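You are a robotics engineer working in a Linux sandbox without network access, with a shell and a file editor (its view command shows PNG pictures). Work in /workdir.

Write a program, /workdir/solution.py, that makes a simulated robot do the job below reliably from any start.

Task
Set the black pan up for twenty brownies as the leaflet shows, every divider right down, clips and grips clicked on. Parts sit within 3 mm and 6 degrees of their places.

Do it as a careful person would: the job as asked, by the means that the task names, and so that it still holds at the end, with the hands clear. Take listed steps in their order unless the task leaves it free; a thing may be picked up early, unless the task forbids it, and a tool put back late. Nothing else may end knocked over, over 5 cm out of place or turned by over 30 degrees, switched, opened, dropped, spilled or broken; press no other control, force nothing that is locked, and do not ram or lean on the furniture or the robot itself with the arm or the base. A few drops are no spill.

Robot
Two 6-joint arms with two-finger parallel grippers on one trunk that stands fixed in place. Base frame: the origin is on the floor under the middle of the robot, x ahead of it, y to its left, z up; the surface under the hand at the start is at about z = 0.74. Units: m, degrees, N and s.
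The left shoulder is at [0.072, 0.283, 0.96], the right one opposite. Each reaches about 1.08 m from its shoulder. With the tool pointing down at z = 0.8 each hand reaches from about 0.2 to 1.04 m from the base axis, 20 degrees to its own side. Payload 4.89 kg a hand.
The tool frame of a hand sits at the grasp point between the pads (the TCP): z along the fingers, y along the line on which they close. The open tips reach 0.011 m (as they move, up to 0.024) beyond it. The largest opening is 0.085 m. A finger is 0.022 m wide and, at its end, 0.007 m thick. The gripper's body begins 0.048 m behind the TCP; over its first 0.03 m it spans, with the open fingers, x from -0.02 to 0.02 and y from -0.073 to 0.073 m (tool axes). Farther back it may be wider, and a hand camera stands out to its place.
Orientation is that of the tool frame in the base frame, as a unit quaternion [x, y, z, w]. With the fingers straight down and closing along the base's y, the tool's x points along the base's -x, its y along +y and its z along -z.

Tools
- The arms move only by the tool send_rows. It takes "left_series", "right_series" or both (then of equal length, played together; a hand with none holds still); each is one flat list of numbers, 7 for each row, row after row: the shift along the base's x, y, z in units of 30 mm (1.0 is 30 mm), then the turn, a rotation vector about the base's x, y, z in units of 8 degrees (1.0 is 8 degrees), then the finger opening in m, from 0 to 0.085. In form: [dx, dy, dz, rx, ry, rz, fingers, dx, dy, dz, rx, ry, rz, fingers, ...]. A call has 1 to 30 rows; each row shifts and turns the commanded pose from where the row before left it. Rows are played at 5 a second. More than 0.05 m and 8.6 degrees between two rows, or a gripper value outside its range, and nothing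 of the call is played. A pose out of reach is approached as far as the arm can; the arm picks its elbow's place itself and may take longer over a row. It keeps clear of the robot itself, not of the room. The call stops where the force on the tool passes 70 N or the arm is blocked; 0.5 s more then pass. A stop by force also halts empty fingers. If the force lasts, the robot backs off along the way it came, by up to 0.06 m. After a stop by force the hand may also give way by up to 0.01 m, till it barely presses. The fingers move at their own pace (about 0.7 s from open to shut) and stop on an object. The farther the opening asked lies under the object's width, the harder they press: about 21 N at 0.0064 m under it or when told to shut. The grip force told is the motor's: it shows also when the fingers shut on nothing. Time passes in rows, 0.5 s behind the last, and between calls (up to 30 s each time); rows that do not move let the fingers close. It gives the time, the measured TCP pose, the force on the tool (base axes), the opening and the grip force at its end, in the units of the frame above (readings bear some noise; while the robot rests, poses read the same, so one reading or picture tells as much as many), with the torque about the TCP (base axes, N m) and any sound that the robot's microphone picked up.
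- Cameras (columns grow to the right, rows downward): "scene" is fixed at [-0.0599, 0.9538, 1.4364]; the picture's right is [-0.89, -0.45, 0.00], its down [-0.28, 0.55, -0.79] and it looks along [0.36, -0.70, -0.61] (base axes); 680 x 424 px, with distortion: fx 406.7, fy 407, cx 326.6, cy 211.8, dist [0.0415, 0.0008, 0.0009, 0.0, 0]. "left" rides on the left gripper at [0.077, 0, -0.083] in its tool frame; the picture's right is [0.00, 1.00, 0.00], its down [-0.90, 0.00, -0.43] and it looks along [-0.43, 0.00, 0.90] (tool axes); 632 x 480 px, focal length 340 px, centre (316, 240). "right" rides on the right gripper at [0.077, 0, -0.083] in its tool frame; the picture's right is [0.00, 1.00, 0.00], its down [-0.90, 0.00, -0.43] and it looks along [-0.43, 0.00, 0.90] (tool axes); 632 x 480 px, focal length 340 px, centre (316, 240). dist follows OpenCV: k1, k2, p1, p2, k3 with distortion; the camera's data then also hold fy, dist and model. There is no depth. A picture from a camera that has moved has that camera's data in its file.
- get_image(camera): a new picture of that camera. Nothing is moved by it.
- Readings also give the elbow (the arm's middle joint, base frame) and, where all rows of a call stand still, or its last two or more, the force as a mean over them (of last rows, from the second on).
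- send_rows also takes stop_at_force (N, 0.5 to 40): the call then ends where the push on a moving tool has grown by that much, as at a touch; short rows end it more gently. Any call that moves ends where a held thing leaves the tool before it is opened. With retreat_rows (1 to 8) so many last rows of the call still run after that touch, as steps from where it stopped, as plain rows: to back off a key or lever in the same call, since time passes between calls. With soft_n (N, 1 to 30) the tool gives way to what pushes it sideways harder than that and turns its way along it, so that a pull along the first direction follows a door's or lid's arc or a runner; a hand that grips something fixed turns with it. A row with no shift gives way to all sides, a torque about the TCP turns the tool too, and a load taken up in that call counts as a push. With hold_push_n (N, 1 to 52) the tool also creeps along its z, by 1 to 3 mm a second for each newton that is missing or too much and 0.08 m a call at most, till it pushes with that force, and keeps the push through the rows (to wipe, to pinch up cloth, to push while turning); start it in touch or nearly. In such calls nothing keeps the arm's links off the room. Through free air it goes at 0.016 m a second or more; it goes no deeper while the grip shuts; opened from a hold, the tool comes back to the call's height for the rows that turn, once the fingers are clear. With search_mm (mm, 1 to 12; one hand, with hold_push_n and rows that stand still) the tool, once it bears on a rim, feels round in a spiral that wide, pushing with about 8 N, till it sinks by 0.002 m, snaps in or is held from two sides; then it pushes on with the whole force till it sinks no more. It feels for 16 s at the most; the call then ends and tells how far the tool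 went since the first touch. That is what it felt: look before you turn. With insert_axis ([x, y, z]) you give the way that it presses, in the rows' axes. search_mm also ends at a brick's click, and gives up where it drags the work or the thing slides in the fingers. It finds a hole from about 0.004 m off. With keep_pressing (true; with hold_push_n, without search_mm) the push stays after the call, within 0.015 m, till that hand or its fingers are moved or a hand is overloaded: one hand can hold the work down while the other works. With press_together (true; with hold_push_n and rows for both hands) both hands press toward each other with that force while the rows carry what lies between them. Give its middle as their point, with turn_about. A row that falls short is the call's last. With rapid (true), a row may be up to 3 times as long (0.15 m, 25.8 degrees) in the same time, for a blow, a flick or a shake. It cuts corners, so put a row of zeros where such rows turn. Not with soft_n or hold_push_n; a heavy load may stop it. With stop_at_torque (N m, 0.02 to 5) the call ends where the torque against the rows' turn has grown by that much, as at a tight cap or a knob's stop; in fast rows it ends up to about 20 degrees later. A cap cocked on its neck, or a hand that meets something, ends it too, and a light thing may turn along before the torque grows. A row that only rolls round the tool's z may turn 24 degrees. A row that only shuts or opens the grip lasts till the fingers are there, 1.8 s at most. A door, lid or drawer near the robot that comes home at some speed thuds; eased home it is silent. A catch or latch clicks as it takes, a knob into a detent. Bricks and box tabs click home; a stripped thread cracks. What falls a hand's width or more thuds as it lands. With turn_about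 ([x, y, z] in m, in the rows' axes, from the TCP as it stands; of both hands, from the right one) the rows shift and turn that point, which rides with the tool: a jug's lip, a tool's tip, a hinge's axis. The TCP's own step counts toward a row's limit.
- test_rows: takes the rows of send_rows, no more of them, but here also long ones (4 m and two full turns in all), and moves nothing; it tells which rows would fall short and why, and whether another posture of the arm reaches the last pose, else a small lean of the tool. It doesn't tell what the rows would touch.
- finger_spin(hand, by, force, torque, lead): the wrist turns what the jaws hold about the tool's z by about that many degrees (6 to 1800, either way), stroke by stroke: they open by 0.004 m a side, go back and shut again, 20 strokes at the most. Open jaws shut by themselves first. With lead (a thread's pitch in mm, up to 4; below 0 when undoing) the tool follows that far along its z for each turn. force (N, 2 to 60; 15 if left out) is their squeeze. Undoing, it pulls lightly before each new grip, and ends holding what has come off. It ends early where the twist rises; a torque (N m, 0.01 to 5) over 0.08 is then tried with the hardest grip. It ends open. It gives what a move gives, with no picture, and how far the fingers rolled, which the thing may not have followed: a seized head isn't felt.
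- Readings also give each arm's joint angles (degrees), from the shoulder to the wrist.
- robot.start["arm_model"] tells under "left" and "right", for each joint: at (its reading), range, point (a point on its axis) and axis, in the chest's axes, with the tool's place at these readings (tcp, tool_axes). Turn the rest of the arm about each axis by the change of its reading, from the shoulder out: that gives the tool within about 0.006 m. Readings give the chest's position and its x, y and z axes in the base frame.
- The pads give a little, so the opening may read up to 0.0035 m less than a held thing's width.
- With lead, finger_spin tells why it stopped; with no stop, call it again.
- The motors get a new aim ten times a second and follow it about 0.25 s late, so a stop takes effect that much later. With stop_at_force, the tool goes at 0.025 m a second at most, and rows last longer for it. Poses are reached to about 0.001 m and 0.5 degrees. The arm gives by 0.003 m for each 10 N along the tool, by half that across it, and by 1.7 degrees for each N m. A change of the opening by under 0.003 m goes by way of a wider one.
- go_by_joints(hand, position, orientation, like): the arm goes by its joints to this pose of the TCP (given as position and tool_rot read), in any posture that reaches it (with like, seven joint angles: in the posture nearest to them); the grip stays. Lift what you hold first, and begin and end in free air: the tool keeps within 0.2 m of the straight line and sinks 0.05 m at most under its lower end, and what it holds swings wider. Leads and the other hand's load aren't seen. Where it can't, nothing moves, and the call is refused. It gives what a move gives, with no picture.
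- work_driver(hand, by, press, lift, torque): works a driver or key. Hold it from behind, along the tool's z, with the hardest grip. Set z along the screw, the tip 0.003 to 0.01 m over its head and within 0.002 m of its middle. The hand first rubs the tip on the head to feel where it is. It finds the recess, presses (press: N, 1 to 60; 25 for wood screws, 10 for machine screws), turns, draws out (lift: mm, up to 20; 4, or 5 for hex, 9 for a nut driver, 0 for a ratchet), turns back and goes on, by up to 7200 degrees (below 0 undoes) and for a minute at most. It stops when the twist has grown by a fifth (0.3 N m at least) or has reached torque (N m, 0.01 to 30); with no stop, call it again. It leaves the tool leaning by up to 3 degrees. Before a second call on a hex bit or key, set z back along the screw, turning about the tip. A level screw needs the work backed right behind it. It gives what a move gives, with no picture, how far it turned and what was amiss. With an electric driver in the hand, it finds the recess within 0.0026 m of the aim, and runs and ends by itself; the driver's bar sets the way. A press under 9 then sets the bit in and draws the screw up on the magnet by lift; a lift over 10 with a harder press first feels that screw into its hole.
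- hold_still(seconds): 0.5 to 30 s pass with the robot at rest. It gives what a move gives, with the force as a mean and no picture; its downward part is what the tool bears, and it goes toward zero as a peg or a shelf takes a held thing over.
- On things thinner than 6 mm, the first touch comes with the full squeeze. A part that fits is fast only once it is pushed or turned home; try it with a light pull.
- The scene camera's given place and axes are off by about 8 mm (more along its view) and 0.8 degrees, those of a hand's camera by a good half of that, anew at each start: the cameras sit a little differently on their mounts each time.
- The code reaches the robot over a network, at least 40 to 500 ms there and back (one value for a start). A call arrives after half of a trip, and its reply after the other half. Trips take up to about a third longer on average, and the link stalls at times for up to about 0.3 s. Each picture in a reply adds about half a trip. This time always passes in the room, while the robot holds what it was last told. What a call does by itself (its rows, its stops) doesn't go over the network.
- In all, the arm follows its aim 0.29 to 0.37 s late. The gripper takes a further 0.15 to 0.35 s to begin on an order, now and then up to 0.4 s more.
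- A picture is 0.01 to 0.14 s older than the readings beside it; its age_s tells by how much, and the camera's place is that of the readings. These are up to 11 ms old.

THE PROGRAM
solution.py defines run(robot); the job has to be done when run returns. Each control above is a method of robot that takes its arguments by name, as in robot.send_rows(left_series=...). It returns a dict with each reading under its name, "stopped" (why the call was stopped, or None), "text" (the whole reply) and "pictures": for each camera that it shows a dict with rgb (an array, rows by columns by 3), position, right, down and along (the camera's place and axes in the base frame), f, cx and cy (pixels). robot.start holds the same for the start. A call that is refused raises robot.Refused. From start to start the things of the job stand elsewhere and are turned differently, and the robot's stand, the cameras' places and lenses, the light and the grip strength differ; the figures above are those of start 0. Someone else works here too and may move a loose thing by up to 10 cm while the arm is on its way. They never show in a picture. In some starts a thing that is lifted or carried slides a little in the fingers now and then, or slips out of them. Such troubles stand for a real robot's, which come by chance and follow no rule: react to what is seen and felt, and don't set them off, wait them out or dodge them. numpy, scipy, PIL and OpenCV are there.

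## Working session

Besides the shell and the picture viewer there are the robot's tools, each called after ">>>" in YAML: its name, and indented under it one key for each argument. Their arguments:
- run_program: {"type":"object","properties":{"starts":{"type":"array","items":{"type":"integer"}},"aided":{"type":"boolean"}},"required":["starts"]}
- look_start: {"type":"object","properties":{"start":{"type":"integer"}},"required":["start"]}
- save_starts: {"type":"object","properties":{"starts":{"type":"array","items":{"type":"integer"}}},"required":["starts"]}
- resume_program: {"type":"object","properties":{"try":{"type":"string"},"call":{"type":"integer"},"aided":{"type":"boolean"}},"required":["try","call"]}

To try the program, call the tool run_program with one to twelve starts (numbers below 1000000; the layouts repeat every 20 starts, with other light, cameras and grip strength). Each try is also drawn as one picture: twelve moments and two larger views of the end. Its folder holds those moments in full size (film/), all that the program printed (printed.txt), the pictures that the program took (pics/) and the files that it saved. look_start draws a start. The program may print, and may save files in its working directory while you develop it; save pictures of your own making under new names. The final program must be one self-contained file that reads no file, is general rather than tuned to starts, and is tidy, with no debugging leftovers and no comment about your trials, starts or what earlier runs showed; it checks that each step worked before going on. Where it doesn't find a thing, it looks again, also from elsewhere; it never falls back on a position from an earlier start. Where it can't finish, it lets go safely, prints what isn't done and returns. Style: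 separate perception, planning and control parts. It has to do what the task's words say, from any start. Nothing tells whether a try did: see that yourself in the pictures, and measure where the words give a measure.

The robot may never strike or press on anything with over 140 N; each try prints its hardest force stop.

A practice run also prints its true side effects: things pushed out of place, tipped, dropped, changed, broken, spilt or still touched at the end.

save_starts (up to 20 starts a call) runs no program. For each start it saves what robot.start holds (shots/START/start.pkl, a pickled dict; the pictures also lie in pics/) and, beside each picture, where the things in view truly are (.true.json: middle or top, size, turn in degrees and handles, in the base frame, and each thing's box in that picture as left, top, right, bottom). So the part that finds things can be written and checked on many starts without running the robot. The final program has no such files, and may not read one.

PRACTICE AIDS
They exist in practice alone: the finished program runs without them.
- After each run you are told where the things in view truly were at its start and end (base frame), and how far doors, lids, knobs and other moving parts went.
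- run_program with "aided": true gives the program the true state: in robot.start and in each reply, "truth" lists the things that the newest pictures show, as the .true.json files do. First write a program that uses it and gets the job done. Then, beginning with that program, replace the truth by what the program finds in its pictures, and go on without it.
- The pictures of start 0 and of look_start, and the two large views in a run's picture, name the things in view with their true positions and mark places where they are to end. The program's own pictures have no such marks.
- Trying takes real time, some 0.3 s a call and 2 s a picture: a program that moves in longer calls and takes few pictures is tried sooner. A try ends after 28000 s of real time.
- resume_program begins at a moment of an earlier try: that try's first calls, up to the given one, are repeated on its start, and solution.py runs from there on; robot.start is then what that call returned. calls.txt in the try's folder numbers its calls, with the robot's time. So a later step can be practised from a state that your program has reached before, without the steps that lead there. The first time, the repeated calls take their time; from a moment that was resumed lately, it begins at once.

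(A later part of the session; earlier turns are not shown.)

```bash
cd /workdir; cat src/c_planning.py
```

```text
# ======================================================================================
# Planning
# ======================================================================================

SIDE = {'left': 1, 'right': -1}
SHOULDER_AXIS = {hand: np.array([0.06, 0.42 * SIDE[hand], 0.96]) for hand in HANDS}
WRIST_IN_TOOL, WRIST_LINK, WRIST_OFFSET = (0, 0, -0.242), 0.1, 0.134
MOST_TURN, MOST_STRETCH, LOWEST_WRIST, OFF_OTHER_SHOULDER = 160, 0.78, TABLE_Z + 0.14, 0.31
APPROACH = 0.04
HEADROOM = 0.025
RELEASE = 0.01
RUN_UP = 7 * MM
HANDS_APART = 6 * MM
MEETING_PLACE = (0.44, 0.0, 1.0)

# The hand, the spot on the table and the heading of the first look over the table, and of a wider one.
TABLE_MIDDLE, TABLE_RADIUS = (0.48, 0.17), 0.55
OVERVIEWS = ((('left', 0.47, 0.5, 0), ('right', 0.45, -0.04, 0)),
             (('right', 0.45, -0.3, 0), ('right', 0.5, 0.1, 80), ('left', 0.45, 0.25, -80), ('left', 0.55, 0.68, 0)))

# The headings, slants and distances from which a camera looks at a thing.
ALL_ROUND = ((-130, 30, 0.34), (-70, 30, 0.34), (0, 0, 0.4), (0, 35, 0.34), (70, 30, 0.34), (130, 30, 0.34))
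CALIBRATION_VIEWS = ((-90, 0, 0.27), (0, 25, 0.36), (90, 12, 0.27), (90, 30, 0.36))
HOLDER_VIEWS = ((0, 20, 0.33), (90, 0, 0.33))
INSPECTION_VIEWS = ((-22, 50, 0.3), (22, 50, 0.3))


class Seat:
    """Where a part belongs in its base.

    `lip` is how far above that it first meets its guides, `drop` how far above it the fingers may let go.
    """

    def __init__(self, shape, base, x, y, z, yaw, lip, drop=0):
        self.shape, self.base, self.lip, self.drop = shape, base, lip * MM, drop * MM
        self.frame = pose(x * MM, y * MM, z * MM, yaw)
        self.part = None

    @property
    def pose(self):
        return self.base.pose @ self.frame

    def holds(self, part):
        return distance(part.pose, self.pose) < 1.5 * MM and angle(nearest_turn(part.pose, self.pose), self.pose) < 1.5

    def high_spot(self, part):
        """For a divider that is wedged askew in this seat, a point under its raised end (seat's frame); else None."""
        ends = apply(inverse(self.pose) @ part.pose, np.outer([1, -1], [part.shape.high[0], 0, 0]))
        low, high = sorted(ends, key=lambda end: end[2])
        in_line = np.abs(ends[:, 1]).max() < 4 * MM and abs(ends[:, 0].mean()) < 6 * MM and tilt(part.pose) < 15
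        return (low + 7 * high) / 8 if in_line and low[2] < 12 * MM and high[2] > low[2] + 5 * MM else None


def leaflet_steps(world):
    """The seats in the order in which the leaflet fills them."""
    return ([Seat(INSERT, world.pan, 0, 0, 7, 0, 49.2, drop=5)]
            + [Seat(LONG, world.insert, 0, y, 3, 0, 39 if y else 77, drop=5) for y in LONG_ROWS]
            + [Seat(SHORT, world.insert, x, 0, 3, 90, 40, drop=24) for x in SHORT_ROWS]
            + [Seat(CLIP, world.pan, 0, side * 96.2, 51, 0, 6) for side in (1, -1)]
            + [Seat(GRIP, world.pan, side * 152.4, 0, 48, 90, 8) for side in (1, -1)])


def holder_slots():
    return [pose(0, y * MM, 8 * MM) for y in HOLDER_ROWS]


def attitude(hand, frame):
    """The tool's lean from straight down (about x and y), the arm's bearing, and the wrist's turn from it."""
    axis = np.cross([0, 0, -1], frame[:3, 2])
    lean = axis / max(np.linalg.norm(axis), 1e-9) * np.arccos(np.clip(-frame[2, 2], -1, 1))
    yaw = heading(twist(np.r_[0, 0, 0, -lean]) @ frame @ FINGERS_DOWN)
    x, y, _ = apply(frame, WRIST_IN_TOOL) - SHOULDER_AXIS[hand]
    bearing = np.degrees(np.arctan2(y, x) + SIDE[hand] * np.arcsin(min(1, WRIST_OFFSET / np.hypot(x, y))))
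    return np.r_[np.degrees(lean[:2]), bearing, wrap(yaw - bearing)]


def between(hand, start, goal, stride, swing=7.5):
    """Tool poses from start to goal in even steps, turning the way round that the wrist allows."""
    first, last = (attitude(hand, frame) @ [[1, 0, 0], [0, 1, 0], [0, 0, 1], [0, 0, 1]] for frame in (start, goal))
    count = int(np.ceil(max(distance(start, goal) / stride, np.linalg.norm(last - first) / swing, 1)))
    frames = []
    for share in np.linspace(0, 1, count + 1):
        lean_x, lean_y, yaw = first + (last - first) * share
        frames.append(twist(np.radians([0, 0, 0, lean_x, lean_y, 0])) @ pose(yaw=yaw) @ FINGERS_DOWN)
        frames[-1][:3, 3] = start[:3, 3] + (goal[:3, 3] - start[:3, 3]) * share
    return frames


def forearm_end(hand, frame):
    """How far ahead of the shoulder and above it the forearm ends."""
    ahead, aside, up = pose(yaw=attitude(hand, frame)[2])[:3, :3].T
    link = np.cross(aside, frame[:3, 2])
    end = apply(frame, WRIST_IN_TOOL) + WRIST_LINK * link / np.linalg.norm(link) - SHOULDER_AXIS[hand]
    return end @ ahead, end @ up


def overreach(hand, frame, margin=0.0):
    """How far the forearm ends beyond the reach of a bent elbow; below zero, how much too near the shoulder."""
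    ahead, above = forearm_end(hand, frame)
    return ahead - np.clip(ahead, 0.16 - 0.42 * above + margin, np.sqrt(max(0, MOST_STRETCH ** 2 - above ** 2)))


def within_reach(hand, frame, margin=0.0):
    """The pose, shifted toward the shoulder or away from it as far as the arm needs."""
    return pose(*apply(pose(yaw=attitude(hand, frame)[2]), [-overreach(hand, frame, margin), 0, 0])) @ frame


def strain(hand, frame):
    """How awkward a tool pose is for a hand: about 0 is easy, infinity is impossible."""
    lean_x, lean_y, _, turn = attitude(hand, frame)
    wrist = apply(frame, WRIST_IN_TOOL)
    height = min(wrist[2], SHOULDER_AXIS[hand][2] + forearm_end(hand, frame)[1])
    crowded = np.linalg.norm(wrist[:2] - SHOULDER_AXIS[hand][:2] * [1, -1]) < OFF_OTHER_SHOULDER
    if abs(turn) > MOST_TURN or overreach(hand, frame, 5 * MM) or height < LOWEST_WRIST or crowded:
        return np.inf
    return (turn / MOST_TURN) ** 2 + (np.hypot(lean_x, lean_y) / 30) ** 2 + 3 * (0.2 - SIDE[hand] * frame[1, 3])


def legs(hand, stops):
    """(start, goal) of the straight moves through the stops, bent outward where they would crowd the shoulder."""
    frames = stops[:1]
    for start, goal in zip(stops, stops[1:]):
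        frames += [within_reach(hand, frame, 0.025) for frame in between(hand, start, goal, 0.09, 30)[1:-1]
                   if overreach(hand, frame, 0.01) < 0] + [goal]
    return list(zip(frames, frames[1:]))


def parking(hand):
    return pose(0.42, 0.6 * SIDE[hand], 1.05) @ FINGERS_DOWN


def across(frame):
    """The heading, away from the robot, that runs across a thing's length."""
    return wrap(heading(frame) - 90, 180)


def turned(directions, turn):
    return [(yaw + turn, slant, reach) for yaw, slant, reach in directions]


def viewpoint(target, yaw, slant, reach):
    """The tool pose whose camera looks at the target along the heading `yaw`, `slant` off the vertical."""
    frame = pose(yaw=yaw, pitch=CAMERA_TILT - slant) @ FINGERS_DOWN
    eye = frame @ CAMERA_IN_TOOL
    frame[:3, 3] = target - eye[:3, 2] * reach - eye[:3, 3]
    return frame


def route(world, hand, start, goal, opening, load=None):
    """Waypoints to the goal: straight if that is free, else up, across at the lowest free height, and down."""
    fingers, carried = gripper_boxes(opening), [load.part] if load else []

    def room(frame):
        result = world.clearance(fingers, frame, *carried)
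        return min(result, world.clearance(load.part.shape.boxes, frame @ load.pose, *carried)) if load else result

    def free(first, last):
        frames = (frame for leg in legs(hand, [first, last]) for frame in between(hand, *leg, 0.02, 10))
        return all(room(frame) > HEADROOM for frame in frames)

    if free(start, goal):
        return [goal]
    for level in np.arange(min(start[2, 3], goal[2, 3]), 1.15, 0.01):
        up, over = (within_reach(hand, raised(frame, max(0, level - frame[2, 3]))) for frame in (start, goal))
        if free(up, over):
            break
    return [frame for frame, end in ((up, start), (over, goal)) if distance(frame, end) > MM] + [goal]


class Grasp:
    """A tool pose in a part's frame. `roll` is how far round the part's length it comes from the top.

    With a `fit_for_work` grasp the part can be set down upright. `grope` is how far the fingertips
    feel on for what a flat part lies on.
    """

    def __init__(self, frame, width, opening, roll, cost, grope):
        self.frame, self.width, self.opening = frame, width, opening
        self.roll, self.cost, self.grope = roll, cost, grope
        self.fit_for_work = roll == 0 and lowest(gripper_boxes(width), frame) > MM

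    def holds(self, opening):
        return max(0.45 * self.width, self.width - 4 * MM) < opening < self.width + 2 * MM

    def squared(self, in_hand):
        """The pose of the part in the hand once the pads have centred it and turned it flat."""
        return twist(untwist(in_hand @ self.frame) * [1, 0, 1, 0, 1, 0]) @ inverse(self.frame)


class Load:
    """A part in a hand, with its pose in the tool frame; that is `sure` if it was taken from a known rest."""

    def __init__(self, part, grasp, in_hand):
        self.part, self.grasp, self.pose = part, grasp, in_hand
        self.sure, self.inspections = False, 0

    def tool_at(self, part_pose):
        return part_pose @ inverse(self.pose)


@functools.lru_cache(maxsize=None)
def grasps(shape):
    """All the ways to take hold of a shape.

    Only the fingertips' corners get a hold on a flat plate's edges, and only away from its notches.
    """
    if shape is INSERT:
        sites = [(pose(side * 117.5 * MM, 0, shape.size[2], yaw=90), 3 * MM, 38 * MM, 0, 0) for side in (1, -1)]
    else:
        sites = []
        for roll, share in itertools.product((0, 90, 180, 270), (0, 0.2, -0.2, 0.3, -0.3, 0.4, -0.4)):
            width, height = shape.size[[2, 1] if roll % 180 else [1, 2]]
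            top = pose(*shape.middle) @ pose(roll=roll) @ pose(share * shape.size[0], 0, height / 2)
            sites.append((top, width, height, roll, 12 * abs(share)))
    deepest = {INSERT: 34 * MM, SHORT: 17.5 * MM}.get(shape, 20 * MM)
    leans = (0, 15, -15, 30, -30) + ((60, -60) if shape in BLOCKS else ())
    result = []
    for (top, width, height, roll, cost), lean, flip, (spare, tight) in itertools.product(
            sites, leans, (0, 180), ((18 * MM, 0), (7 * MM, 2))):
        flat = height < 5 * MM
        depth = min(deepest, height - (0 if flat else 3 * MM) - 11 * MM * abs(np.sin(np.radians(lean))))
        frame = top @ pose(z=-depth, yaw=flip, pitch=lean) @ FINGERS_DOWN @ pose(z=-tip_reach(width))
        corner = apply(frame, [-np.sign(lean) * 11 * MM, 0, tip_reach(width)])
        if not flat or abs(lean) == 30 and np.abs(shape.slits[..., 0] - corner[0]).min() > 3 * MM:
            result.append(Grasp(frame, width, width + spare, roll, cost + tight + abs(lean) / 60, 3.5 * MM * flat))
    return result


def fingers_fit(world, part, tool, grasp, opening, slack=0.0):
    """Whether the hand has room at the tool pose and on its way there; its boxes are a little larger than it is."""
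    return all(world.clearance(gripper_boxes(width), tool @ pose(z=-back - grasp.grope), part) > -0.5 * MM - slack
               for width, back in ((grasp.width, 0), (opening, 0), (opening, APPROACH / 2), (opening, APPROACH)))


def cheapest_first(choices):
    """Sorts (cost, ...) tuples, leaving out the impossible ones."""
    return sorted((choice for choice in choices if np.isfinite(choice[0])), key=lambda choice: choice[0])


def possible_picks(world, part, frame):
    """(cost, hand, grasp) for each way in which the part can be taken from above if it lies at this pose."""
    for grasp in grasps(part.shape):
        tool = frame @ grasp.frame
        if tool[2, 2] < -0.45 and fingers_fit(world, part, tool, grasp, grasp.opening):
            cramped = max(0, 1 - world.room(gripper_boxes(grasp.opening), tool, part) / (4 * MM))
            cost = grasp.cost + 4 * cramped + 0.5 * part.failed_grasps.count(grasp)
            yield from cheapest_first((cost + strain(hand, tool), hand, grasp) for hand in HANDS)


def pick_choices(world, part):
    return cheapest_first(possible_picks(world, part, part.pose))


def sweeps_free(world, part, boxes, frame, shift, margin):
    """Whether the boxes keep the margin from all things but the part, all along a shift."""
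    return all(world.room(boxes, pose(*shift * share) @ frame, part) > margin for share in np.linspace(0, 1, 5))


def push_touches(world, part, turn):
    """(cost, tool pose) for shut fingertips just behind the end of a part that is to go along its length."""
    shape, fingers = part.shape, gripper_boxes(0)
    for share, depth, yaw in itertools.product((0.5, 0.25, 0.75), (10 * MM, 5 * MM), range(0, 360, 90)):
        end = apply(part.pose @ pose(yaw=turn), [shape.low[0], 0, share * shape.size[2]])
        tips = pose(*end, heading(part.pose) + turn) @ pose(-11 * MM - RUN_UP, 0, -depth, yaw)
        tool = tips @ FINGERS_DOWN @ pose(z=-tip_reach(0))
        if all(world.clearance(fingers, raised(tool, height)) > 2 * MM for height in (0, APPROACH / 2, APPROACH)):
            yield 4 * abs(share - 0.5) - 200 * depth, tool


def drag_touches(world, part):
    """(cost, tool pose) for shut fingertips that rest on top of a part."""
    shape, fingers, leans = part.shape, gripper_boxes(0), ((0, 0), (0, 25), (0, 50), (25, 0), (50, 0))
    for share, yaw, (pitch, roll) in itertools.product((0, 0.2, -0.2, 0.4, -0.4), range(0, 360, 30), leans):
        section = np.array([[shape.low, shape.high]]) * [0, 1, 1] + [share * shape.size[0], 0, 0]
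        points = apply(part.pose, corners(section)[0])
        tool = pose(*points.mean(0), yaw, pitch, roll) @ FINGERS_DOWN @ pose(z=-tip_reach(0))
        tool = raised(tool, points[:, 2].max() - lowest(fingers, tool))
        if sweeps_free(world, part, fingers, tool, -APPROACH * tool[:3, 2], 3 * MM):
            yield 4 * abs(share), tool


def effort_to_pick(world, part, frame):
    """The cost of the best way to take the part if it lies at this pose; infinity if there is none."""
    costs = (cost + 3 * (not grasp.fit_for_work) for cost, _, grasp in possible_picks(world, part, frame))
    return min(costs, default=np.inf)


def freeing_shifts(world, part, pushing):
    """(cost, turn from the part's length, shift) that bring it to where it can be taken, even if they fall short.

    What has failed to move the part from about this pose is left out.
    """
    touching = min(0, world.room(part.shape.boxes, part.pose, part)) - MM
    failed = [turn for before, pushed, turn in part.nudges if pushed == pushing and distance(before, part.pose) < 0.01]
    lengths, turns, least = ((0.035, 0.052), (0, 180), 0.9) if pushing else ((0.035, 0.06, 0.1), range(0, 360, 30), 0.6)
    for length, turn in itertools.product(lengths, turns):
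        shift = apply(pose(yaw=heading(part.pose) + turn), [length, 0, 0])
        if (turn not in failed and world.on_worktop(part.middle + 1.5 * shift)
                and sweeps_free(world, part, part.shape.boxes, part.pose, shift, touching)):
            effort = max(effort_to_pick(world, part, pose(*shift * share) @ part.pose) for share in (least, 1))
            yield effort + 30 * length, turn, shift


def nudge_choices(world, part):
    """(pushing, turn, hand, tool pose, stroke) with which shut fingertips can free a part; pushes come before drags."""
    for pushing in (True, False):
        for _, turn, shift in cheapest_first(freeing_shifts(world, part, pushing)):
            stroke = shift * (1 + pushing * RUN_UP / np.linalg.norm(shift))
            touches = push_touches(world, part, turn) if pushing else drag_touches(world, part)
            choices = ((cost + strain(hand, tool), hand, tool) for cost, tool in touches for hand in HANDS)
            for _, hand, tool in cheapest_first(choices)[:24]:
                if sweeps_free(world, part, gripper_boxes(0), tool, stroke, 2 * MM):
                    yield pushing, turn, hand, tool, stroke


def seat_choices(world, hand, load, tool, seat, slack):
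    """(cost, turn) for each way round in which a part, so held, can go into its seat."""
    choices, opening = [], load.grasp.width + RELEASE
    for turn in (np.eye(4), HALF_TURN):
        there = load.tool_at(seat.pose @ turn)
        if fingers_fit(world, load.part, raised(there, seat.drop), load.grasp, opening, slack):
            choices.append((strain(hand, there) + angle(tool, there) / 180, turn))
    return cheapest_first(choices)


def rest_choices(world, hand, load, tool):
    """(cost, pose) for the free places on the table where a held part can be put down."""
    shape, choices = load.part.shape, []
    for x, y, yaw in itertools.product(np.arange(0.28, 0.7, 0.035), np.arange(-0.36, 0.72, 0.035), range(0, 360, 45)):
        frame = pose(x, y, 0, yaw, roll=-load.grasp.roll)
        frame = raised(frame, TABLE_Z - lowest(shape.boxes, frame))
        choices.append((strain(hand, load.tool_at(frame)) + 8 * distance(tool, load.tool_at(frame)), frame))
    return ((cost, frame) for cost, frame in cheapest_first(choices)
            if world.on_worktop(apply(frame, shape.corners)) and world.room(shape.boxes, frame, load.part) > 0.02
            and world.room(gripper_boxes(load.grasp.opening), load.tool_at(frame), load.part) > 0.01)


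@functools.lru_cache(maxsize=None)
def second_grasps(shape, grasp):
    """The best few grasps, fit for work, that leave room for a hand that already holds the part."""
    def apart(second):
        return all(gap(gripper_boxes(grasp.opening), grasp.frame @ pose(z=-ours),
                       gripper_boxes(second.opening), second.frame @ pose(z=-theirs)) > HANDS_APART
                   for ours, theirs in ((0, 0), (APPROACH, 0), (0, APPROACH)))

    roomy = [second for second in grasps(shape) if second.fit_for_work and second.opening > second.width + RELEASE]
    return list(itertools.islice(filter(apart, sorted(roomy, key=lambda second: second.cost)), 8))


def handover_choices(hand, other_hand, shape, grasp):
    """(cost, pose of the part, grasp) with which the other hand can take a part over, both hands from above."""
    choices = []
    for second in second_grasps(shape, grasp):
        leftward = (apply(grasp.frame, [0, 0, -0.2]) - apply(second.frame, [0, 0, -0.2])) * SIDE[hand]
        forward = np.cross(leftward, -grasp.frame[:3, 2] - second.frame[:3, 2])
        if np.linalg.norm(forward) > 0.05:
            axes = np.array([forward, leftward, np.cross(forward, leftward)])
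            held = pose(*-shape.middle)
            held[:3] = axes / np.linalg.norm(axes, axis=1, keepdims=True) @ held[:3]
            for yaw in (0, 35, -35):
                frame = pose(*MEETING_PLACE, yaw) @ held
                effort = strain(hand, frame @ grasp.frame) + strain(other_hand, frame @ second.frame)
                choices.append((2 * second.cost + effort + abs(yaw) / 50, frame, second))
    return cheapest_first(choices)


def tipped(home, shape, end, offset, pitch, roll):
    """A pose off `home` in which one lower corner, at the end +1 or -1, is the lowest point.

    offset: that corner's shift toward its end, toward its side, and up.
    """
    corner = pose(end * shape.high[0], shape.high[1])
    return home @ pose(end * offset[0], *offset[1:]) @ corner @ pose(pitch=end * pitch, roll=-roll) @ inverse(corner)
```

```bash
cd /workdir; cat src/d_control.py; ls runs | tail -30
```

```text
# ======================================================================================
# Control
# ======================================================================================

WIDE_OPEN = 0.085
ROW_SHIFT, ROW_TURN, MOST_ROWS = 0.03, 8, 30


class Setback(Exception):
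    """A step didn't work; the job looks again and retries."""


class Arm:
    """One arm with its gripper and camera. `readings` is shared with the other arm."""

    def __init__(self, robot, hand, readings, world):
        self.robot, self.hand, self.readings, self.world = robot, hand, readings, world
        self.camera, self.other, self.load = Camera(), None, None
        self.asked = min(WIDE_OPEN, self.opening)
        self.sounds, self.dropped = '', False

    @property
    def pose(self):
        frame = pose(*self.readings[self.hand + '_position'])
        frame[:3, :3] = Rotation.from_quat(self.readings[self.hand + '_tool_rot']).as_matrix()
        return frame

    @property
    def opening(self):
        return self.readings[self.hand + '_opening']

    @property
    def load_askew(self):
        """Whether the part has tipped in the fingers, which prises them open."""
        return self.opening > self.load.grasp.width + MM

    def _rows(self, frames):
        steps = [(b[:3, 3] - a[:3, 3], np.degrees(untwist(b @ inverse(a))[3:])) for a, b in zip(frames, frames[1:])]
        return [[*shift / ROW_SHIFT, *turn / ROW_TURN, self.asked] for shift, turn in steps]

    def _series(self, rows):
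        return {self.hand + '_series': [float(value) for row in rows for value in row]}

    def _send(self, rows, **options):
        """Plays the rows and tells whether they were stopped."""
        stopped = None
        while rows and not stopped:
            reply = self.robot.send_rows(**self._series(rows[:MOST_ROWS]), **options)
            self.readings.update(reply)
            self.sounds += str(reply.get('heard') or '')
            stopped, rows = reply['stopped'], rows[MOST_ROWS:]
        self.dropped = 'left the tool' in (stopped or '')
        self._track_load()
        return bool(stopped)

    def _track_load(self):
        if self.load:
            part = self.load.part
            self.world.put(part, self.pose @ self.load.pose)
            if self.dropped or not self.load.grasp.holds(min(self.opening, self.load.grasp.width)):
                self.load, part.lost = None, True
                raise Setback(f'the {part.shape.name} slipped out of the fingers')

    def check_load(self):
        """Makes sure that the part is still in the fingers."""
        self._send(self._rows([self.pose] * 2))

    def reaches(self, *goals):
        """Whether the tool can pass through these poses, one after the other."""
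        rows = [row for leg in legs(self.hand, [self.pose, *goals])
                for row in self._rows(between(self.hand, *leg, 0.4, 70))]
        try:
            return 'fall short' not in self.robot.test_rows(**self._series(rows))['text']
        except self.robot.Refused:
            return False

    def move(self, goal, stride=0.03, still=0):
        """Goes straight to the goal through free air."""
        if self._send(self._rows(between(self.hand, self.pose, goal, stride) + [goal] * still)) and self.dropped:
            self._send(self._rows(between(self.hand, self.pose, goal, stride) + [goal] * still))
        if distance(self.pose, goal) > 0.012 or angle(self.pose, goal) > 4:
            raise Setback(f'the {self.hand} hand fell short of its goal')

    def way_to(self, goal):
        """Waypoints that lead round whatever is in the way; None if the arm cannot follow them."""
        way = route(self.world, self.hand, self.pose, goal, max(self.asked, self.opening), self.load)
        return way if self.reaches(*way) else None

    def carry_warily(self, goal):
        """Carries a load that can sag in short stretches, and sets it down where it does so or meets something."""
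        for frame in between(self.hand, self.pose, goal, 0.04, 15)[1:]:
            touched = self._send(self._rows(between(self.hand, self.pose, frame, 5 * MM, 2)), stop_at_force=2.5)
            if touched or self.load_askew:
                part = self.set_down()
                raise Setback(f'the {part.shape.name} has shifted in the fingers')

    def follow(self, way, still=0):
        for _, frame in legs(self.hand, [self.pose, *way]):
            if self.load and self.load.part.shape is INSERT:
                self.carry_warily(frame)
            self.move(frame, 0.025 if self.load else 0.035, still if frame is way[-1] else 0)

    def travel(self, goal, still=0):
        way = self.way_to(goal)
        if way is None:
            raise Setback(f'the {self.hand} hand has no way to its goal')
        self.follow(way, still)

    def settle(self, goal):
        """Closes in on a near goal till the readings agree with it."""
        for _ in range(3):
            if distance(self.pose, goal) < 0.8 * MM and angle(self.pose, goal) < 0.3:
                return
            self._send(self._rows(between(self.hand, self.pose, goal, 5 * MM, 1.5) + [goal]), soft_n=30)

    def feel(self, goal, force, stride=4 * MM, give=30):
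        """Goes slowly toward the goal, giving way sideways above `give`. Tells whether a touch stopped it."""
        frames = between(self.hand, self.pose, goal, stride, 1.5)
        return self._send(self._rows(frames), stop_at_force=force, soft_n=give)

    def push(self, start, shift):
        """Lowers the fingertips behind a part and pushes it along, unless it resists."""
        self.feel(start, 3)
        self.feel(pose(*shift) @ self.pose, 5)
        self.move(pose(*-RUN_UP * shift / np.linalg.norm(shift)) @ self.pose)

    def drag(self, start, shift):
        """Lowers the fingertips on a part and shifts them while they press on it lightly."""
        self.feel(raised(start, 3 * MM), 3)
        self.feel(raised(start, -8 * MM), 4, stride=MM)
        frames = [self.pose] * 4 + between(self.hand, self.pose, pose(*shift) @ self.pose, 4 * MM)
        self._send(self._rows(frames), hold_push_n=5, soft_n=15)
        self.move(raised(self.pose, 8 * MM))

    def grip(self, opening):
        self.asked = float(opening)
        self._send(self._rows([self.pose] * 2))

    def grasp(self, part, grasp):
        """Goes to a part and shuts the fingers on it. Gives it as a load; None if they didn't get it."""
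        tool = part.pose @ grasp.frame
        self.asked = grasp.opening
        self.travel(tool @ pose(z=-APPROACH))
        self.settle(tool @ pose(z=-APPROACH + 5 * MM))
        if grasp.grope:
            self.feel(tool @ pose(z=-2 * grasp.grope), 5)
            self.feel(tool @ pose(z=grasp.grope), 3, stride=MM)
        else:
            self.feel(tool, 5)
        if distance(self.pose, tool) > 3 * MM + grasp.grope:
            return None
        tool = self.pose
        self.grip(grasp.width - 7 * MM if grasp.grope else 0)
        if not grasp.holds(self.opening):
            return None
        load = Load(part, grasp, grasp.squared(inverse(tool) @ part.pose))
        self.world.put(part, self.pose @ load.pose)
        return load

    def withdraw(self, opening, length=APPROACH):
        """Opens the fingers and draws them back."""
        self.grip(opening)
        self.move(self.pose @ pose(z=-length), 0.015)

    def let_go(self):
        """Releases the part and gives it."""
        load, self.load = self.load, None
        self.withdraw(load.grasp.width + RELEASE)
        return load.part

    def set_down(self):
        """Lowers the part on the spot till it rests, releases it and gives it; it has to be looked for then."""
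        self.feel(raised(self.pose, TABLE_Z + 0.03 - self.pose[2, 3]), 4, give=2)
        part = self.let_go()
        part.lost = True
        return part

    def park(self):
        if distance(self.pose, parking(self.hand)) > 0.02:
            self.travel(parking(self.hand))

    def alone(self):
        """This arm, with the other one out of its way."""
        self.other.park()
        return self

    def look(self):
        reply = self.robot.get_image(camera=self.hand)
        self.readings.update(reply)
        return View(self.camera, reply['pictures'][self.hand], self.pose[:3, 3], self.opening,
                    (self.other.pose, gripper_boxes(self.other.opening)))
048_start511
049_start509
050_start509
051_start600
051_start601
051_start602
051_start603
051_start604
051_start605
051_start606
051_start607
051_start608
051_start609
051_start610
051_start611
052_start602
053_start602
054_start602
055_start712
055_start713
055_start714
055_start715
055_start716
055_start717
055_start718
055_start719
055_start720
055_start721
055_start722
055_start729
```

```bash
cd /workdir; cat src/b_perception.py
```

```text
# ======================================================================================
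# Perception
# ======================================================================================

CAMERA_TILT = 25.5
CAMERA_IN_TOOL = pose(0.077, 0, -0.083, pitch=-CAMERA_TILT) @ pose(yaw=90)
ORIENTATIONS = 8
HIDDEN_SLITS = 0.08
MIRRORED = 0.9
FROM_AFAR = (40, 30, 22, 16, 10, 6, 4, 3, 2, 2)


def freedom(x, y, z, roll, pitch, yaw):
    """How far a pose may be off along (mm) and about (degrees) its own axes."""
    return np.r_[np.array([x, y, z]) * MM, np.radians([roll, pitch, yaw])]


STANDING = freedom(20, 20, 0.01, 0.005, 0.005, 20)
ANY_WAY = freedom(20, 20, 20, 20, 20, 20)
BARELY = freedom(0.7, 0.7, 0.3, 0.1, 0.1, 0.3)
IN_ITS_BASE = freedom(2, 2, 0.01, 0.005, 0.005, 1)
IN_THE_FINGERS = freedom(8, 0.7, 8, 1, 6, 0.5)
MOUNT_PLAY = freedom(4, 4, 4, 0.5, 0.5, 0.5)


def orientation(along):
    """Which of the orientations an edge has that runs this way in a picture."""
    return np.round(np.arctan2(along[..., 0], -along[..., 1]) * ORIENTATIONS / np.pi).astype(int) % ORIENTATIONS


class Camera:
    """What is learnt about one hand's camera: its seat on the mount and its colour of the table."""

    def __init__(self):
        self.mount = np.eye(4)
        self.white = None


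class View:
    """One picture of a hand's camera, with the pose of the tool that took it."""

    def __init__(self, camera, picture, tcp, opening, other_hand):
        self.camera = camera
        self.focal = np.array([picture['f'], picture.get('fy', picture['f'])])
        self.centre = np.array([picture['cx'], picture['cy']]) - 0.5
        rgb = np.asarray(picture['rgb'], np.float32)
        if picture.get('dist') is not None:
            matrix = np.array([[self.focal[0], 0, self.centre[0]], [0, self.focal[1], self.centre[1]], [0, 0, 1]])
            rgb = cv2.undistort(rgb, matrix, np.array(picture['dist'], float))
        axes = Rotation.from_matrix(np.array([picture['right'], picture['down'], picture['along']]).T)
        self.tool = pose(*tcp)
        self.tool[:3, :3] = axes.as_matrix() @ CAMERA_IN_TOOL[:3, :3].T
        self.size = np.array(rgb.shape[1::-1])
        self.blind = self._mask([(self.tool, gripper_boxes(opening)[3:]), other_hand])
        if camera.white is None:
            pixels = rgb[~self.blind]
            low, high = np.percentile(pixels.sum(1), (50, 85))
            camera.white = np.median(pixels[(pixels.sum(1) >= low) & (pixels.sum(1) <= high)], axis=0)
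        self.rgb = cv2.GaussianBlur(rgb, (0, 0), 0.5) / camera.white
        self.familiar = np.zeros((ORIENTATIONS, *self.size[::-1]), np.uint8)
        self._signals, self._responses = {}, {}

    @property
    def eye(self):
        return self.tool @ CAMERA_IN_TOOL @ self.camera.mount

    def project(self, points):
        local = apply(inverse(self.eye), points)
        return local[..., :2] / np.maximum(local[..., 2:], 1e-3) * self.focal + self.centre, local[..., 2]

    def rays(self, pixels):
        return np.c_[(pixels - self.centre) / self.focal, np.ones(len(pixels))] @ self.eye[:3, :3].T

    def shows(self, pixels, depths, border=4):
        inside = (depths > 0.02) & (pixels > border).all(-1) & (pixels < self.size - 1 - border).all(-1)
        return inside & ~self.at(self.blind, pixels)

    def at(self, image, pixels, *layer):
        index = np.clip(pixels + 0.5, 0, self.size - 1).astype(np.int32)
        return image[(*layer, index[..., 1], index[..., 0])]

    def _mask(self, bodies, margin=4):
        mask = np.zeros(self.size[::-1], np.uint8)
        for frame, boxes in bodies:
            for points in corners(boxes):
                pixels, depths = self.project(apply(frame, points))
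                if (depths > 0.005).sum() >= 3:
                    cv2.fillConvexPoly(mask, cv2.convexHull(pixels[depths > 0.005].astype(np.int32)), 1)
        return cv2.dilate(mask, np.ones((2 * margin + 1,) * 2, np.uint8)) > 0

    def discount(self, others):
        """Keeps the edges of things whose places are known out of later searches."""
        self.familiar[:], self._responses = 0, {}
        for shape, frame in others:
            pixels, depths = self.project(apply(frame, shape.lines))
            for ends in pixels[(depths > 0.02).all(1)]:
                for layer in orientation(ends[1] - ends[0]) + np.arange(-1, 2):
                    cv2.line(self.familiar[layer % ORIENTATIONS], *np.rint(ends).astype(int), 1, 4)

    def signal(self, colour):
        """An image that is high on things of this colour. Steel mirrors, so it has none of its own.

        Brass goes by the amount of yellow, not by its share, which is as high in the holder's shadows.
        """
        if colour not in self._signals:
            r, g, b = np.moveaxis(self.rgb, 2, 0)
            excess = {'teal': (g, r), 'red': (r, g), 'wood': (r, b)}
            if colour in excess:
                more, less = excess[colour]
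                image = np.clip((more - less) / (more + less + 0.1) / 0.3, 0, 1)[..., None]
            elif colour == 'brass':
                image = np.clip((g - b) / 0.3, 0, 1.5)[..., None]
            else:
                image = 1 - self.rgb.mean(2, keepdims=True) if colour == 'black' else self.rgb
            self._signals[colour] = np.ascontiguousarray(image, np.float32)
        return self._signals[colour]

    def likeness(self, colour):
        """From 0 to 1, how much each pixel looks like the colour."""
        key = 'like ' + colour
        if key not in self._signals:
            r, g, b = np.moveaxis(cv2.GaussianBlur(self.rgb, (0, 0), 1.0), 2, 0)
            light = (r + g + b) / 3
            grey = np.maximum(np.abs(r - b), np.abs(r - g)) / (light + 0.15) < 0.25
            wood = (r > 1.35 * b + 0.02) & (r < 1.75 * g)
            self._signals[key] = {
                'black': grey & (light < 0.45),
                'steel': np.maximum(grey, MIRRORED * wood) * (light > 0.22),
                'ink': light < 0.8 * cv2.dilate(light, np.ones((41, 41), np.uint8)),
                'teal': (g > 1.25 * r + 0.02) & (b > 1.15 * r),
                'red': (r > 1.6 * g + 0.03) & (b > 0.55 * g),
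                'brass': (g > 1.5 * b + 0.02) & (r > g) & (r < 1.6 * g),
                'wood': wood,
            }[colour].astype(np.float32)
        return self._signals[key]

    def edge_strength(self, colour, reach, pixels, along):
        """From 0 to 1, how strongly edges that run `along` show within `reach` of the pixels."""
        if (colour, reach) not in self._responses:
            image = cv2.GaussianBlur(self.signal(colour), (0, 0), 0.8).reshape(*self.size[::-1], -1)
            gy, gx = np.gradient(image, axis=(0, 1))
            best = (gx ** 2 + gy ** 2).argmax(2)[..., None]
            gx, gy = (np.take_along_axis(g, best, 2)[..., 0] for g in (gx, gy))
            strength = np.clip(np.hypot(gx, gy) / (0.03 if colour in ('steel', 'ink') else 0.08), 0, 1) * ~self.blind
            direction = np.arctan2(gy, gx)
            disc = cv2.getStructuringElement(cv2.MORPH_ELLIPSE, (2 * reach - 1,) * 2)
            layers = [strength * np.cos(direction - k * np.pi / ORIENTATIONS) ** 16 * (1 - 0.8 * self.familiar[k])
                      for k in range(ORIENTATIONS)]
            layers = [cv2.GaussianBlur(cv2.dilate(np.float32(layer), disc), (0, 0), reach / 2) for layer in layers]
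            self._responses[colour, reach] = np.rint(255 * np.array(layers)).astype(np.uint8)
        return self.at(self._responses[colour, reach], pixels, orientation(along)) / np.float32(255)


def contour(view, shape, frame, others):
    """The points of the shape's edges at which, in this view, it ends against something else.

    Gives the points (shape's frame), their pixels, and the normals that point off the shape.
    """
    points = apply(frame, shape.points)
    pixels, depths = view.project(points)
    along = view.project(points + shape.directions @ frame[:3, :3].T * MM)[0] - pixels
    length = np.linalg.norm(along, axis=1)
    keep = view.shows(pixels, depths) & (length * depths > 0.3 * MM * view.focal[0])
    index, pixels, depths = np.flatnonzero(keep), pixels[keep], depths[keep]
    normals = along[keep][:, ::-1] * [-1, 1] / length[keep, None]

    def depth(boxes, where, offset):
        rays = view.rays(pixels + offset * normals) @ where[:3, :3]
        return first_hit(apply(inverse(where), view.eye[:3, 3]), rays, boxes)

    plus, minus = depth(shape.boxes, frame, 0.1), depth(shape.boxes, frame, -0.1)
    normals = np.where((plus > minus)[:, None], normals, -normals)
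    keep = (np.abs(np.minimum(plus, minus) - depths) < 2 * MM) & np.isinf(np.maximum(plus, minus))
    index, pixels, depths, normals = index[keep], pixels[keep], depths[keep], normals[keep]
    keep = np.isinf(depth(shape.boxes, frame, 2.0))
    for other, where in others:
        keep &= np.minimum(depth(other.boxes, where, 1.5), depth(other.boxes, where, -1.5)) > depths - 1.5 * MM
    return shape.points[index[keep]], pixels[keep], normals[keep]


def edge_offsets(view, colour, pixels, normals, reach):
    """How far along each normal the picture's edge lies (NaN for none); near and strong edges win."""
    step = 0.25
    offsets = np.arange(-reach - 1.25, reach + 1.3, step)
    sideways = normals[:, ::-1] * [-1, 1]
    profile = 0
    for shift in (-1.5, 0, 1.5):
        grid = (pixels[:, None] + offsets[:, None] * normals[:, None] + shift * sideways[:, None]).astype(np.float32)
        values = cv2.remap(view.signal(colour), grid, None, cv2.INTER_CUBIC, borderMode=cv2.BORDER_REPLICATE)
        profile = profile + values.reshape(len(pixels), len(offsets), -1) / 3
    drop = profile[:, :-6] - profile[:, 6:]
    slope = np.sqrt((drop ** 2).mean(2)) if colour == 'steel' else np.maximum(drop[..., 0], 0)
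    offsets = offsets[4:-4]
    before, here, after = slope[:, :-2], slope[:, 1:-1], slope[:, 2:]
    peak = (here >= before) & (here > after) & (here > (0.025 if colour == 'steel' else 0.06))
    merit = np.where(peak, np.sqrt(here) * np.exp(-(offsets / reach) ** 2), 0)
    rows, best = np.arange(len(pixels)), merit.argmax(1)
    a, b, c = before[rows, best], here[rows, best], after[rows, best]
    summit = offsets[best] + step / 2 * (a - c) / np.minimum(a - 2 * b + c, -1e-9)
    return np.where(merit[rows, best] > 0, summit, np.nan)


class Fit:
    """A fitted pose, the share of the expected edge points that show, their number, and its uncertainty."""

    def __init__(self, frame, support, count, spread):
        self.pose, self.support, self.count, self.spread = frame, support, count, spread

    def holds(self, support=0.6, count=30):
        return self.support >= support and self.count >= count


def fit(views, shape, frame, play=STANDING, others=(), reaches=(8, 5, 3, 2, 2), calibrate=False):
    """Moves the shape till its contour lies on the pictures' edges.

    With `calibrate` the cameras' mounts are fitted along with it.
    """
    cameras = list({id(view.camera): view.camera for view in views}.values()) if calibrate else []
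    prior = 1 / np.concatenate([play, [0.4]] + [MOUNT_PLAY] * len(cameras)) ** 2
    guess, swell, support, count, information = frame, 0.0, 0.0, 0, np.diag(prior)
    for reach in reaches:
        matches, count = [], 0
        for view in views:
            points, pixels, normals = contour(view, shape, frame, others)
            if len(points):
                offsets = edge_offsets(view, shape.colour, pixels + swell * normals, normals, reach) + swell
                found = np.isfinite(offsets)
                matches.append((view, points[found], (pixels + offsets[:, None] * normals)[found], normals[found]))
                count += len(points)
        if sum(len(match[1]) for match in matches) < 6:
            return Fit(guess, 0.0, count, play)
        for _ in range(4):
            rows, misses = [], []
            for view, points, targets, normals in matches:
                local = apply(inverse(view.eye) @ frame, points)
                pull = normals * view.focal / local[:, 2:]
                pull = np.c_[pull, -(pull * local[:, :2]).sum(1) / local[:, 2]]
                on_shape = pull @ view.eye[:3, :3].T @ frame[:3, :3]
                on_mount = -np.c_[pull, np.cross(local, pull)]
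                rows.append(np.hstack([on_shape, np.cross(points, on_shape), np.ones((len(points), 1))]
                                      + [on_mount * (camera is view.camera) for camera in cameras]))
                misses.append(((targets - view.project(apply(frame, points))[0]) * normals).sum(1) - swell)
            rows, misses = np.vstack(rows), np.concatenate(misses)
            weights = 0.5 / (1 + (misses / max(0.5, reach / 4)) ** 2)
            state = np.concatenate([untwist(inverse(guess) @ frame), [swell]] + [untwist(c.mount) for c in cameras])
            information = rows.T @ (rows * weights[:, None]) + np.diag(prior)
            step = np.linalg.solve(information, rows.T @ (weights * misses) - prior * state)
            frame, swell = frame @ twist(step[:6]), float(np.clip(swell + step[6], -1.2, 1.2))
            for camera, change in zip(cameras, step[7:].reshape(-1, 6)):
                camera.mount = camera.mount @ twist(change)
        support = (np.abs(misses) < 1.2).sum() / count
    return Fit(frame, support, count, np.sqrt(np.diag(np.linalg.inv(information))[:6]))


def rate(views, shape, frames, reach):
    """For many poses at once, how well the shape's colour and outline show there (0 to 1)."""
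    points, directions = shape.outline
    scores = []

    def project(view, chunk, model):
        relative = (inverse(view.eye) @ chunk).astype(np.float32)
        local = model.astype(np.float32) @ relative[:, :3, :3].transpose(0, 2, 1) + relative[:, None, :3, 3]
        pixels = local[..., :2] / np.maximum(local[..., 2:], 1e-3) * np.float32(view.focal) + np.float32(view.centre)
        return pixels, view.shows(pixels, local[..., 2])

    for chunk in np.array_split(frames, 1 + len(frames) // 3000):
        total = count = 0
        for view in views:
            pixels, seen = project(view, chunk, shape.patches)
            likeness = view.at(view.likeness(shape.colour), pixels)
            total, count = total + (likeness * seen).sum(1), count + seen.sum(1)
        score = (total + 0.2) / (count + 0.5)
        likely = score > 0.4
        total = count = 0
        for view in views:
            pixels, seen = project(view, chunk[likely], points)
            along = project(view, chunk[likely], points + directions * 5 * MM)[0] - pixels
            strength = view.edge_strength(shape.colour, reach, pixels, along)
            total, count = total + (strength * seen).sum(1), count + seen.sum(1)
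        score[likely] *= total / np.maximum(count + 4, 0.7 * len(points))
        scores.append(score * likely)
    return np.concatenate(scores)


def distinct(frames, scores, shape, number, apart, allowed=None):
    """The best-rated poses that differ from each other; half a turn makes no difference."""
    extent = np.diag(shape.size) / 2
    chosen = []
    for index in np.argsort(-scores)[:3000]:
        middle, axes = apply(frames[index], shape.middle), extent @ frames[index][:3, :3].T
        differences = (np.linalg.norm(middle - m) + np.linalg.norm([axes - a, axes + a], axis=2).min(0).max()
                       for _, m, a in chosen)
        if all(difference > apart for difference in differences) and (allowed is None or allowed(frames[index])):
            chosen.append((index, middle, axes))
            if len(chosen) == number:
                break
    return frames[[index for index, _, _ in chosen]]


def climb(views, shape, frame, play, random):
    """Improves a pose by trying ever smaller changes. Gives the pose and its rating."""
    free = (play > freedom(1, 1, 1, 1, 1, 1)) * np.r_[[1.0] * 3, np.minimum(1 / shape.size.max() * 2, [40] * 3)]
    for reach, size in ((6, 6 * MM), (6, 4 * MM), (4, 3 * MM), (2, 2 * MM), (2, 1 * MM)):
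        steps = random.normal(size=(40 * np.count_nonzero(free), 6)) * free * size
        steps[0] = 0
        changes = np.tile(np.eye(4), (len(steps), 1, 1))
        changes[:, :3, :3], changes[:, :3, 3] = Rotation.from_rotvec(steps[:, 3:]).as_matrix(), steps[:, :3]
        scores = rate(views, shape, frame @ changes, reach)
        frame = frame @ changes[scores.argmax()]
    return frame, scores.max()


def search(views, shape, frames, play=STANDING, others=(), number=8, allowed=None):
    """Looks for the shape at and near these poses. Gives (rating, fit) pairs, the best first."""
    if not len(frames):
        return []
    random, found = np.random.default_rng(0), []
    for frame in distinct(frames, rate(views, shape, frames, 6), shape, number, 0.02, allowed):
        frame, _ = climb(views, shape, frame, play, random)
        result = fit(views, shape, frame, play, others, reaches=(4, 3, 2, 2))
        found.append((rate(views, shape, result.pose[None], 2)[0], result))
    return sorted(found, key=lambda pair: -pair[0] * pair[1].support)


def standing_poses(views, shape, centre, radius, turn=180):
    """Upright poses on the table round a place, wherever the views show some of the shape's colour."""
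    size = shape.size.max()
    step = np.clip(size / 20, 5 * MM, 12 * MM)
    line = np.arange(-radius, radius + step / 2, step)
    places = np.stack(np.meshgrid(line + centre[0], line + centre[1], [TABLE_Z]), -1).reshape(-1, 3)
    likely = np.zeros(len(places), bool)
    for view in views:
        pixels, depths = view.project(places + [0, 0, shape.patches[:, 2].mean()])
        near = cv2.dilate(view.likeness(shape.colour), np.ones((5, 5), np.uint8))
        likely |= view.shows(pixels, depths) & (view.at(near, pixels) > 0) | (size > 0.1) & view.at(view.blind, pixels)
    turns = np.array([pose(yaw=yaw) for yaw in np.arange(0, turn, np.degrees(2 * step / size))])
    frames = np.tile(turns, (likely.sum(), 1, 1))
    frames[:, :3, 3] = np.repeat(places[likely], len(turns), axis=0)
    return frames


def straight_edges(views, colour, centre, radius, number=60):
    """Straight edges in space near a place that several views agree on, as pairs of end points."""
    heights = TABLE_Z + np.arange(0, 0.12, 0.006)
    lows, highs = (grid.ravel() for grid in np.meshgrid(*[np.arange(len(heights))] * 2))
    shares = np.linspace(0.1, 0.9, 7)[:, None]
    found = []
    for source in views:
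        image = np.clip(source.signal(colour).mean(2) * 170, 0, 255).astype(np.uint8)
        segments = cv2.createLineSegmentDetector().detect(image)[0]
        for ends in () if segments is None else segments.reshape(-1, 2, 2):
            length, rays, eye = np.linalg.norm(ends[1] - ends[0]), source.rays(ends), source.eye[:3, 3]
            known = source.at(source.familiar, ends[0] + (ends[1] - ends[0]) * shares, orientation(ends[1] - ends[0]))
            if length < 18 or rays[:, 2].max() > -0.2 or known.mean() > 0.7:
                continue
            first, last = (eye + np.outer(heights - eye[2], ray / ray[2]) for ray in rays)
            if np.linalg.norm((first[5] + last[5])[:2] / 2 - centre[:2]) > radius:
                continue
            points, score = first[lows, None] * (1 - shares) + last[highs, None] * shares, 0
            for view in views:
                pixels, depths = view.project(points)
                strength = view.edge_strength(colour, 2, pixels, pixels[:, -1:] - pixels[:, :1])
                score = score + np.where(view.shows(pixels, depths), strength, 0.3).mean(1)
            best = (score - 0.01 * np.abs(lows - highs)).argmax()
            found.append((score[best] + length / 400, first[lows[best]], last[highs[best]]))
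    return [ends for _, *ends in sorted(found, key=lambda edge: -edge[0])[:number]]


def fallen_poses(views, shape, centre, radius):
    """Poses of a part, lying any way round a place, that put one of its long edges on an edge in the views."""
    frames, rolls = [np.empty((0, 4, 4))], range(-40, 41, 4) if shape is INSERT else range(0, 360, 15)
    for ends in straight_edges(views, shape.colour, centre, radius + shape.size[0] / 4):
        for first, last in (ends, ends[::-1]) if shape is INSERT else (ends,):
            x, y, z = last - first
            line = pose(*(first + last) / 2, np.degrees(np.arctan2(y, x)), np.degrees(np.arctan2(-z, np.hypot(x, y))))
            slack = max(0.005, shape.size[0] - np.linalg.norm(last - first)) / 2
            rolled = np.array([line @ pose(roll=roll) for roll in rolls])
            shifts = np.linspace(-slack, slack, 3 + int(slack / 0.006))
            frames += [rolled @ pose(shift, shape.high[1]) for shift in shifts]
    frames = np.concatenate(frames)
    return frames[np.linalg.norm(frames[:, :2, 3] - centre[:2], axis=1) < radius]


def slit_contrast(views, shape, frame, others=()):
    """How clearly the notches or the groove show where this pose has them; a middling value if they are hidden."""
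    contrasts, points = [], apply(frame, shape.slits)
    for view in views:
        pixels, depths = view.project(points)
        eye = view.eye[:3, 3]
        to_eye = apply(inverse(frame), eye)
        facing = abs(to_eye[1]) if shape in DIVIDERS else -to_eye[2]
        seen = view.shows(pixels, depths).all(1) & view.at(view.likeness(shape.colour), pixels[:, ::2]).all(1)
        for other, where in others:
            seen &= first_hit(apply(inverse(where), eye), (points[:, 1] - eye) @ where[:3, :3], other.boxes) > 0.99
        if facing > 0.3 * np.linalg.norm(to_eye) and seen.any():
            before, middle, after = np.log(view.at(view.rgb, pixels[seen]) + 0.05).transpose(1, 0, 2)
            ridge = np.abs(middle - (before + after) / 2) - np.abs(before - after) / 2
            contrasts += list(np.maximum(ridge, 0).mean(1))
    return (sum(contrasts) + 3 * HIDDEN_SLITS) / (len(contrasts) + 3)


def right_way_round(views, world, thing, frame):
    """Of the fits that fill about the same space, the one that rests best and has its slits where they show.

    A divider that still stands on an edge has most likely not turned over.
    """
    shape, others, candidates = thing.shape, world.others(thing), []
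    for roll in (0, 180) if shape in DIVIDERS else (0, 90, 180, 270):
        result = fit(views, shape, shape.rolled(frame, roll), ANY_WAY, others, reaches=(4, 3, 2, 2))
        if shape in DIVIDERS:
            doubt = -0.06 * result.pose[2, 2]
        else:
            doubt = abs(world.clearance(shape.boxes, result.pose, thing)) / 0.025
        candidates.append((slit_contrast(views, shape, result.pose, others) + 0.5 * result.support - doubt, result))
    return max(candidates, key=lambda pair: pair[0])[1]


def upside_down(views, shape, frame):
    return slit_contrast(views, shape, shape.rolled(frame, 180)) > slit_contrast(views, shape, frame) + HIDDEN_SLITS


def best_fit(views, shape, frame, play, others):
    """The best fit near a pose that may be a centimetre off."""
    fits = [fit(views, shape, frame, play, others, reaches=(4, 3, 2, 2))]
    if fits[0].support < 0.85:
        fits += [fit(views, shape, frame, play, others, reaches=(12, 8, 5, 3, 2, 2))]
        fits += [result for _, result in search(views, shape, frame[None], play, others)]
    return max(fits, key=lambda result: result.support)


def recognise(views, world, thing, frames, play):
    """The fit, at or near one of these poses, at which the thing shows and can rest; None if there is none.

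    A clip or a grip may overlap what it rests on by the depth of its groove; the pan is unmistakable anywhere.
    """
    def rests(frame, slack=4 * MM):
        overlap = {CLIP: 9 * MM, GRIP: 9 * MM, PAN: np.inf}.get(thing.shape, 4 * MM)
        clearance = world.clearance(thing.shape.boxes, frame, thing)
        return frame[0, 3] > TABLE_NEAR_EDGE and -overlap - slack < clearance < 5 * MM + slack

    for rating, result in search(views, thing.shape, frames, play, world.others(thing), 10, rests):
        if rating > 0.2 and result.holds() and rests(result.pose, 0):
            return result
    return None


def standing_pose(views, world, thing, centre, radius):
    """The pose of a thing that stands on the table round a place; None if it doesn't show."""
    result = recognise(views, world, thing, standing_poses(views, thing.shape, centre, radius), STANDING)
    return result and result.pose


def any_pose(views, world, thing, centre, radius, likely=()):
    """The pose of a part that lies any way round a place; None if it doesn't show.

    One of the `likely` poses, or standing on the table, is preferred where it fits about as well.
    """
    shape, others = thing.shape, world.others(thing)
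    for view in views:
        view.discount(others)
    frames = np.concatenate([poses(views, shape, centre, radius) for poses in (fallen_poses, standing_poses)])
    result = recognise(views, world, thing, frames, ANY_WAY)
    if result is None:
        return None
    if shape is not INSERT:
        result = right_way_round(views, world, thing, result.pose)
    upright = pose(*result.pose[:2, 3], TABLE_Z, heading(result.pose))
    for frame, play in [(frame, BARELY) for frame in likely] + [(upright, STANDING)]:
        frame = nearest_turn(frame, result.pose)
        if distance(frame, result.pose) < 0.012 and angle(frame, result.pose) < 15:
            simple = fit(views, shape, frame, play, others, reaches=(3, 2, 2))
            if simple.support > result.support - 0.1:
                return simple.pose if play is STANDING else frame
    return raised(result.pose, max(0, TABLE_Z - lowest(shape.boxes, result.pose)))


def leaflet_pose(views):
    """Where the leaflet stands, facing the robot; None if it doesn't show."""
    frames = np.array([pose(x, y, TABLE_Z, yaw) for x, y, yaw in itertools.product(
        np.arange(0.55, 1.05, 0.015), np.arange(-0.25, 0.55, 0.015), np.arange(-114, -65, 6))])
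    random = np.random.default_rng(0)
    found = [climb(views, LEAFLET, frame, STANDING, random)
             for frame in distinct(frames, rate(views, LEAFLET, frames, 6), LEAFLET, 4, 0.04)]
    frame, rating = max(found, key=lambda pair: pair[1])
    return frame if rating > 0.45 else None


def brassiness(views, frame):
    """How much brass shows where a short divider at this pose would be."""
    shares = []
    for view in views:
        pixels, depths = view.project(apply(frame, SHORT.patches))
        shares += list(view.at(view.likeness('brass'), pixels)[view.shows(pixels, depths)])
    return np.mean(shares) if shares else 0.0
```

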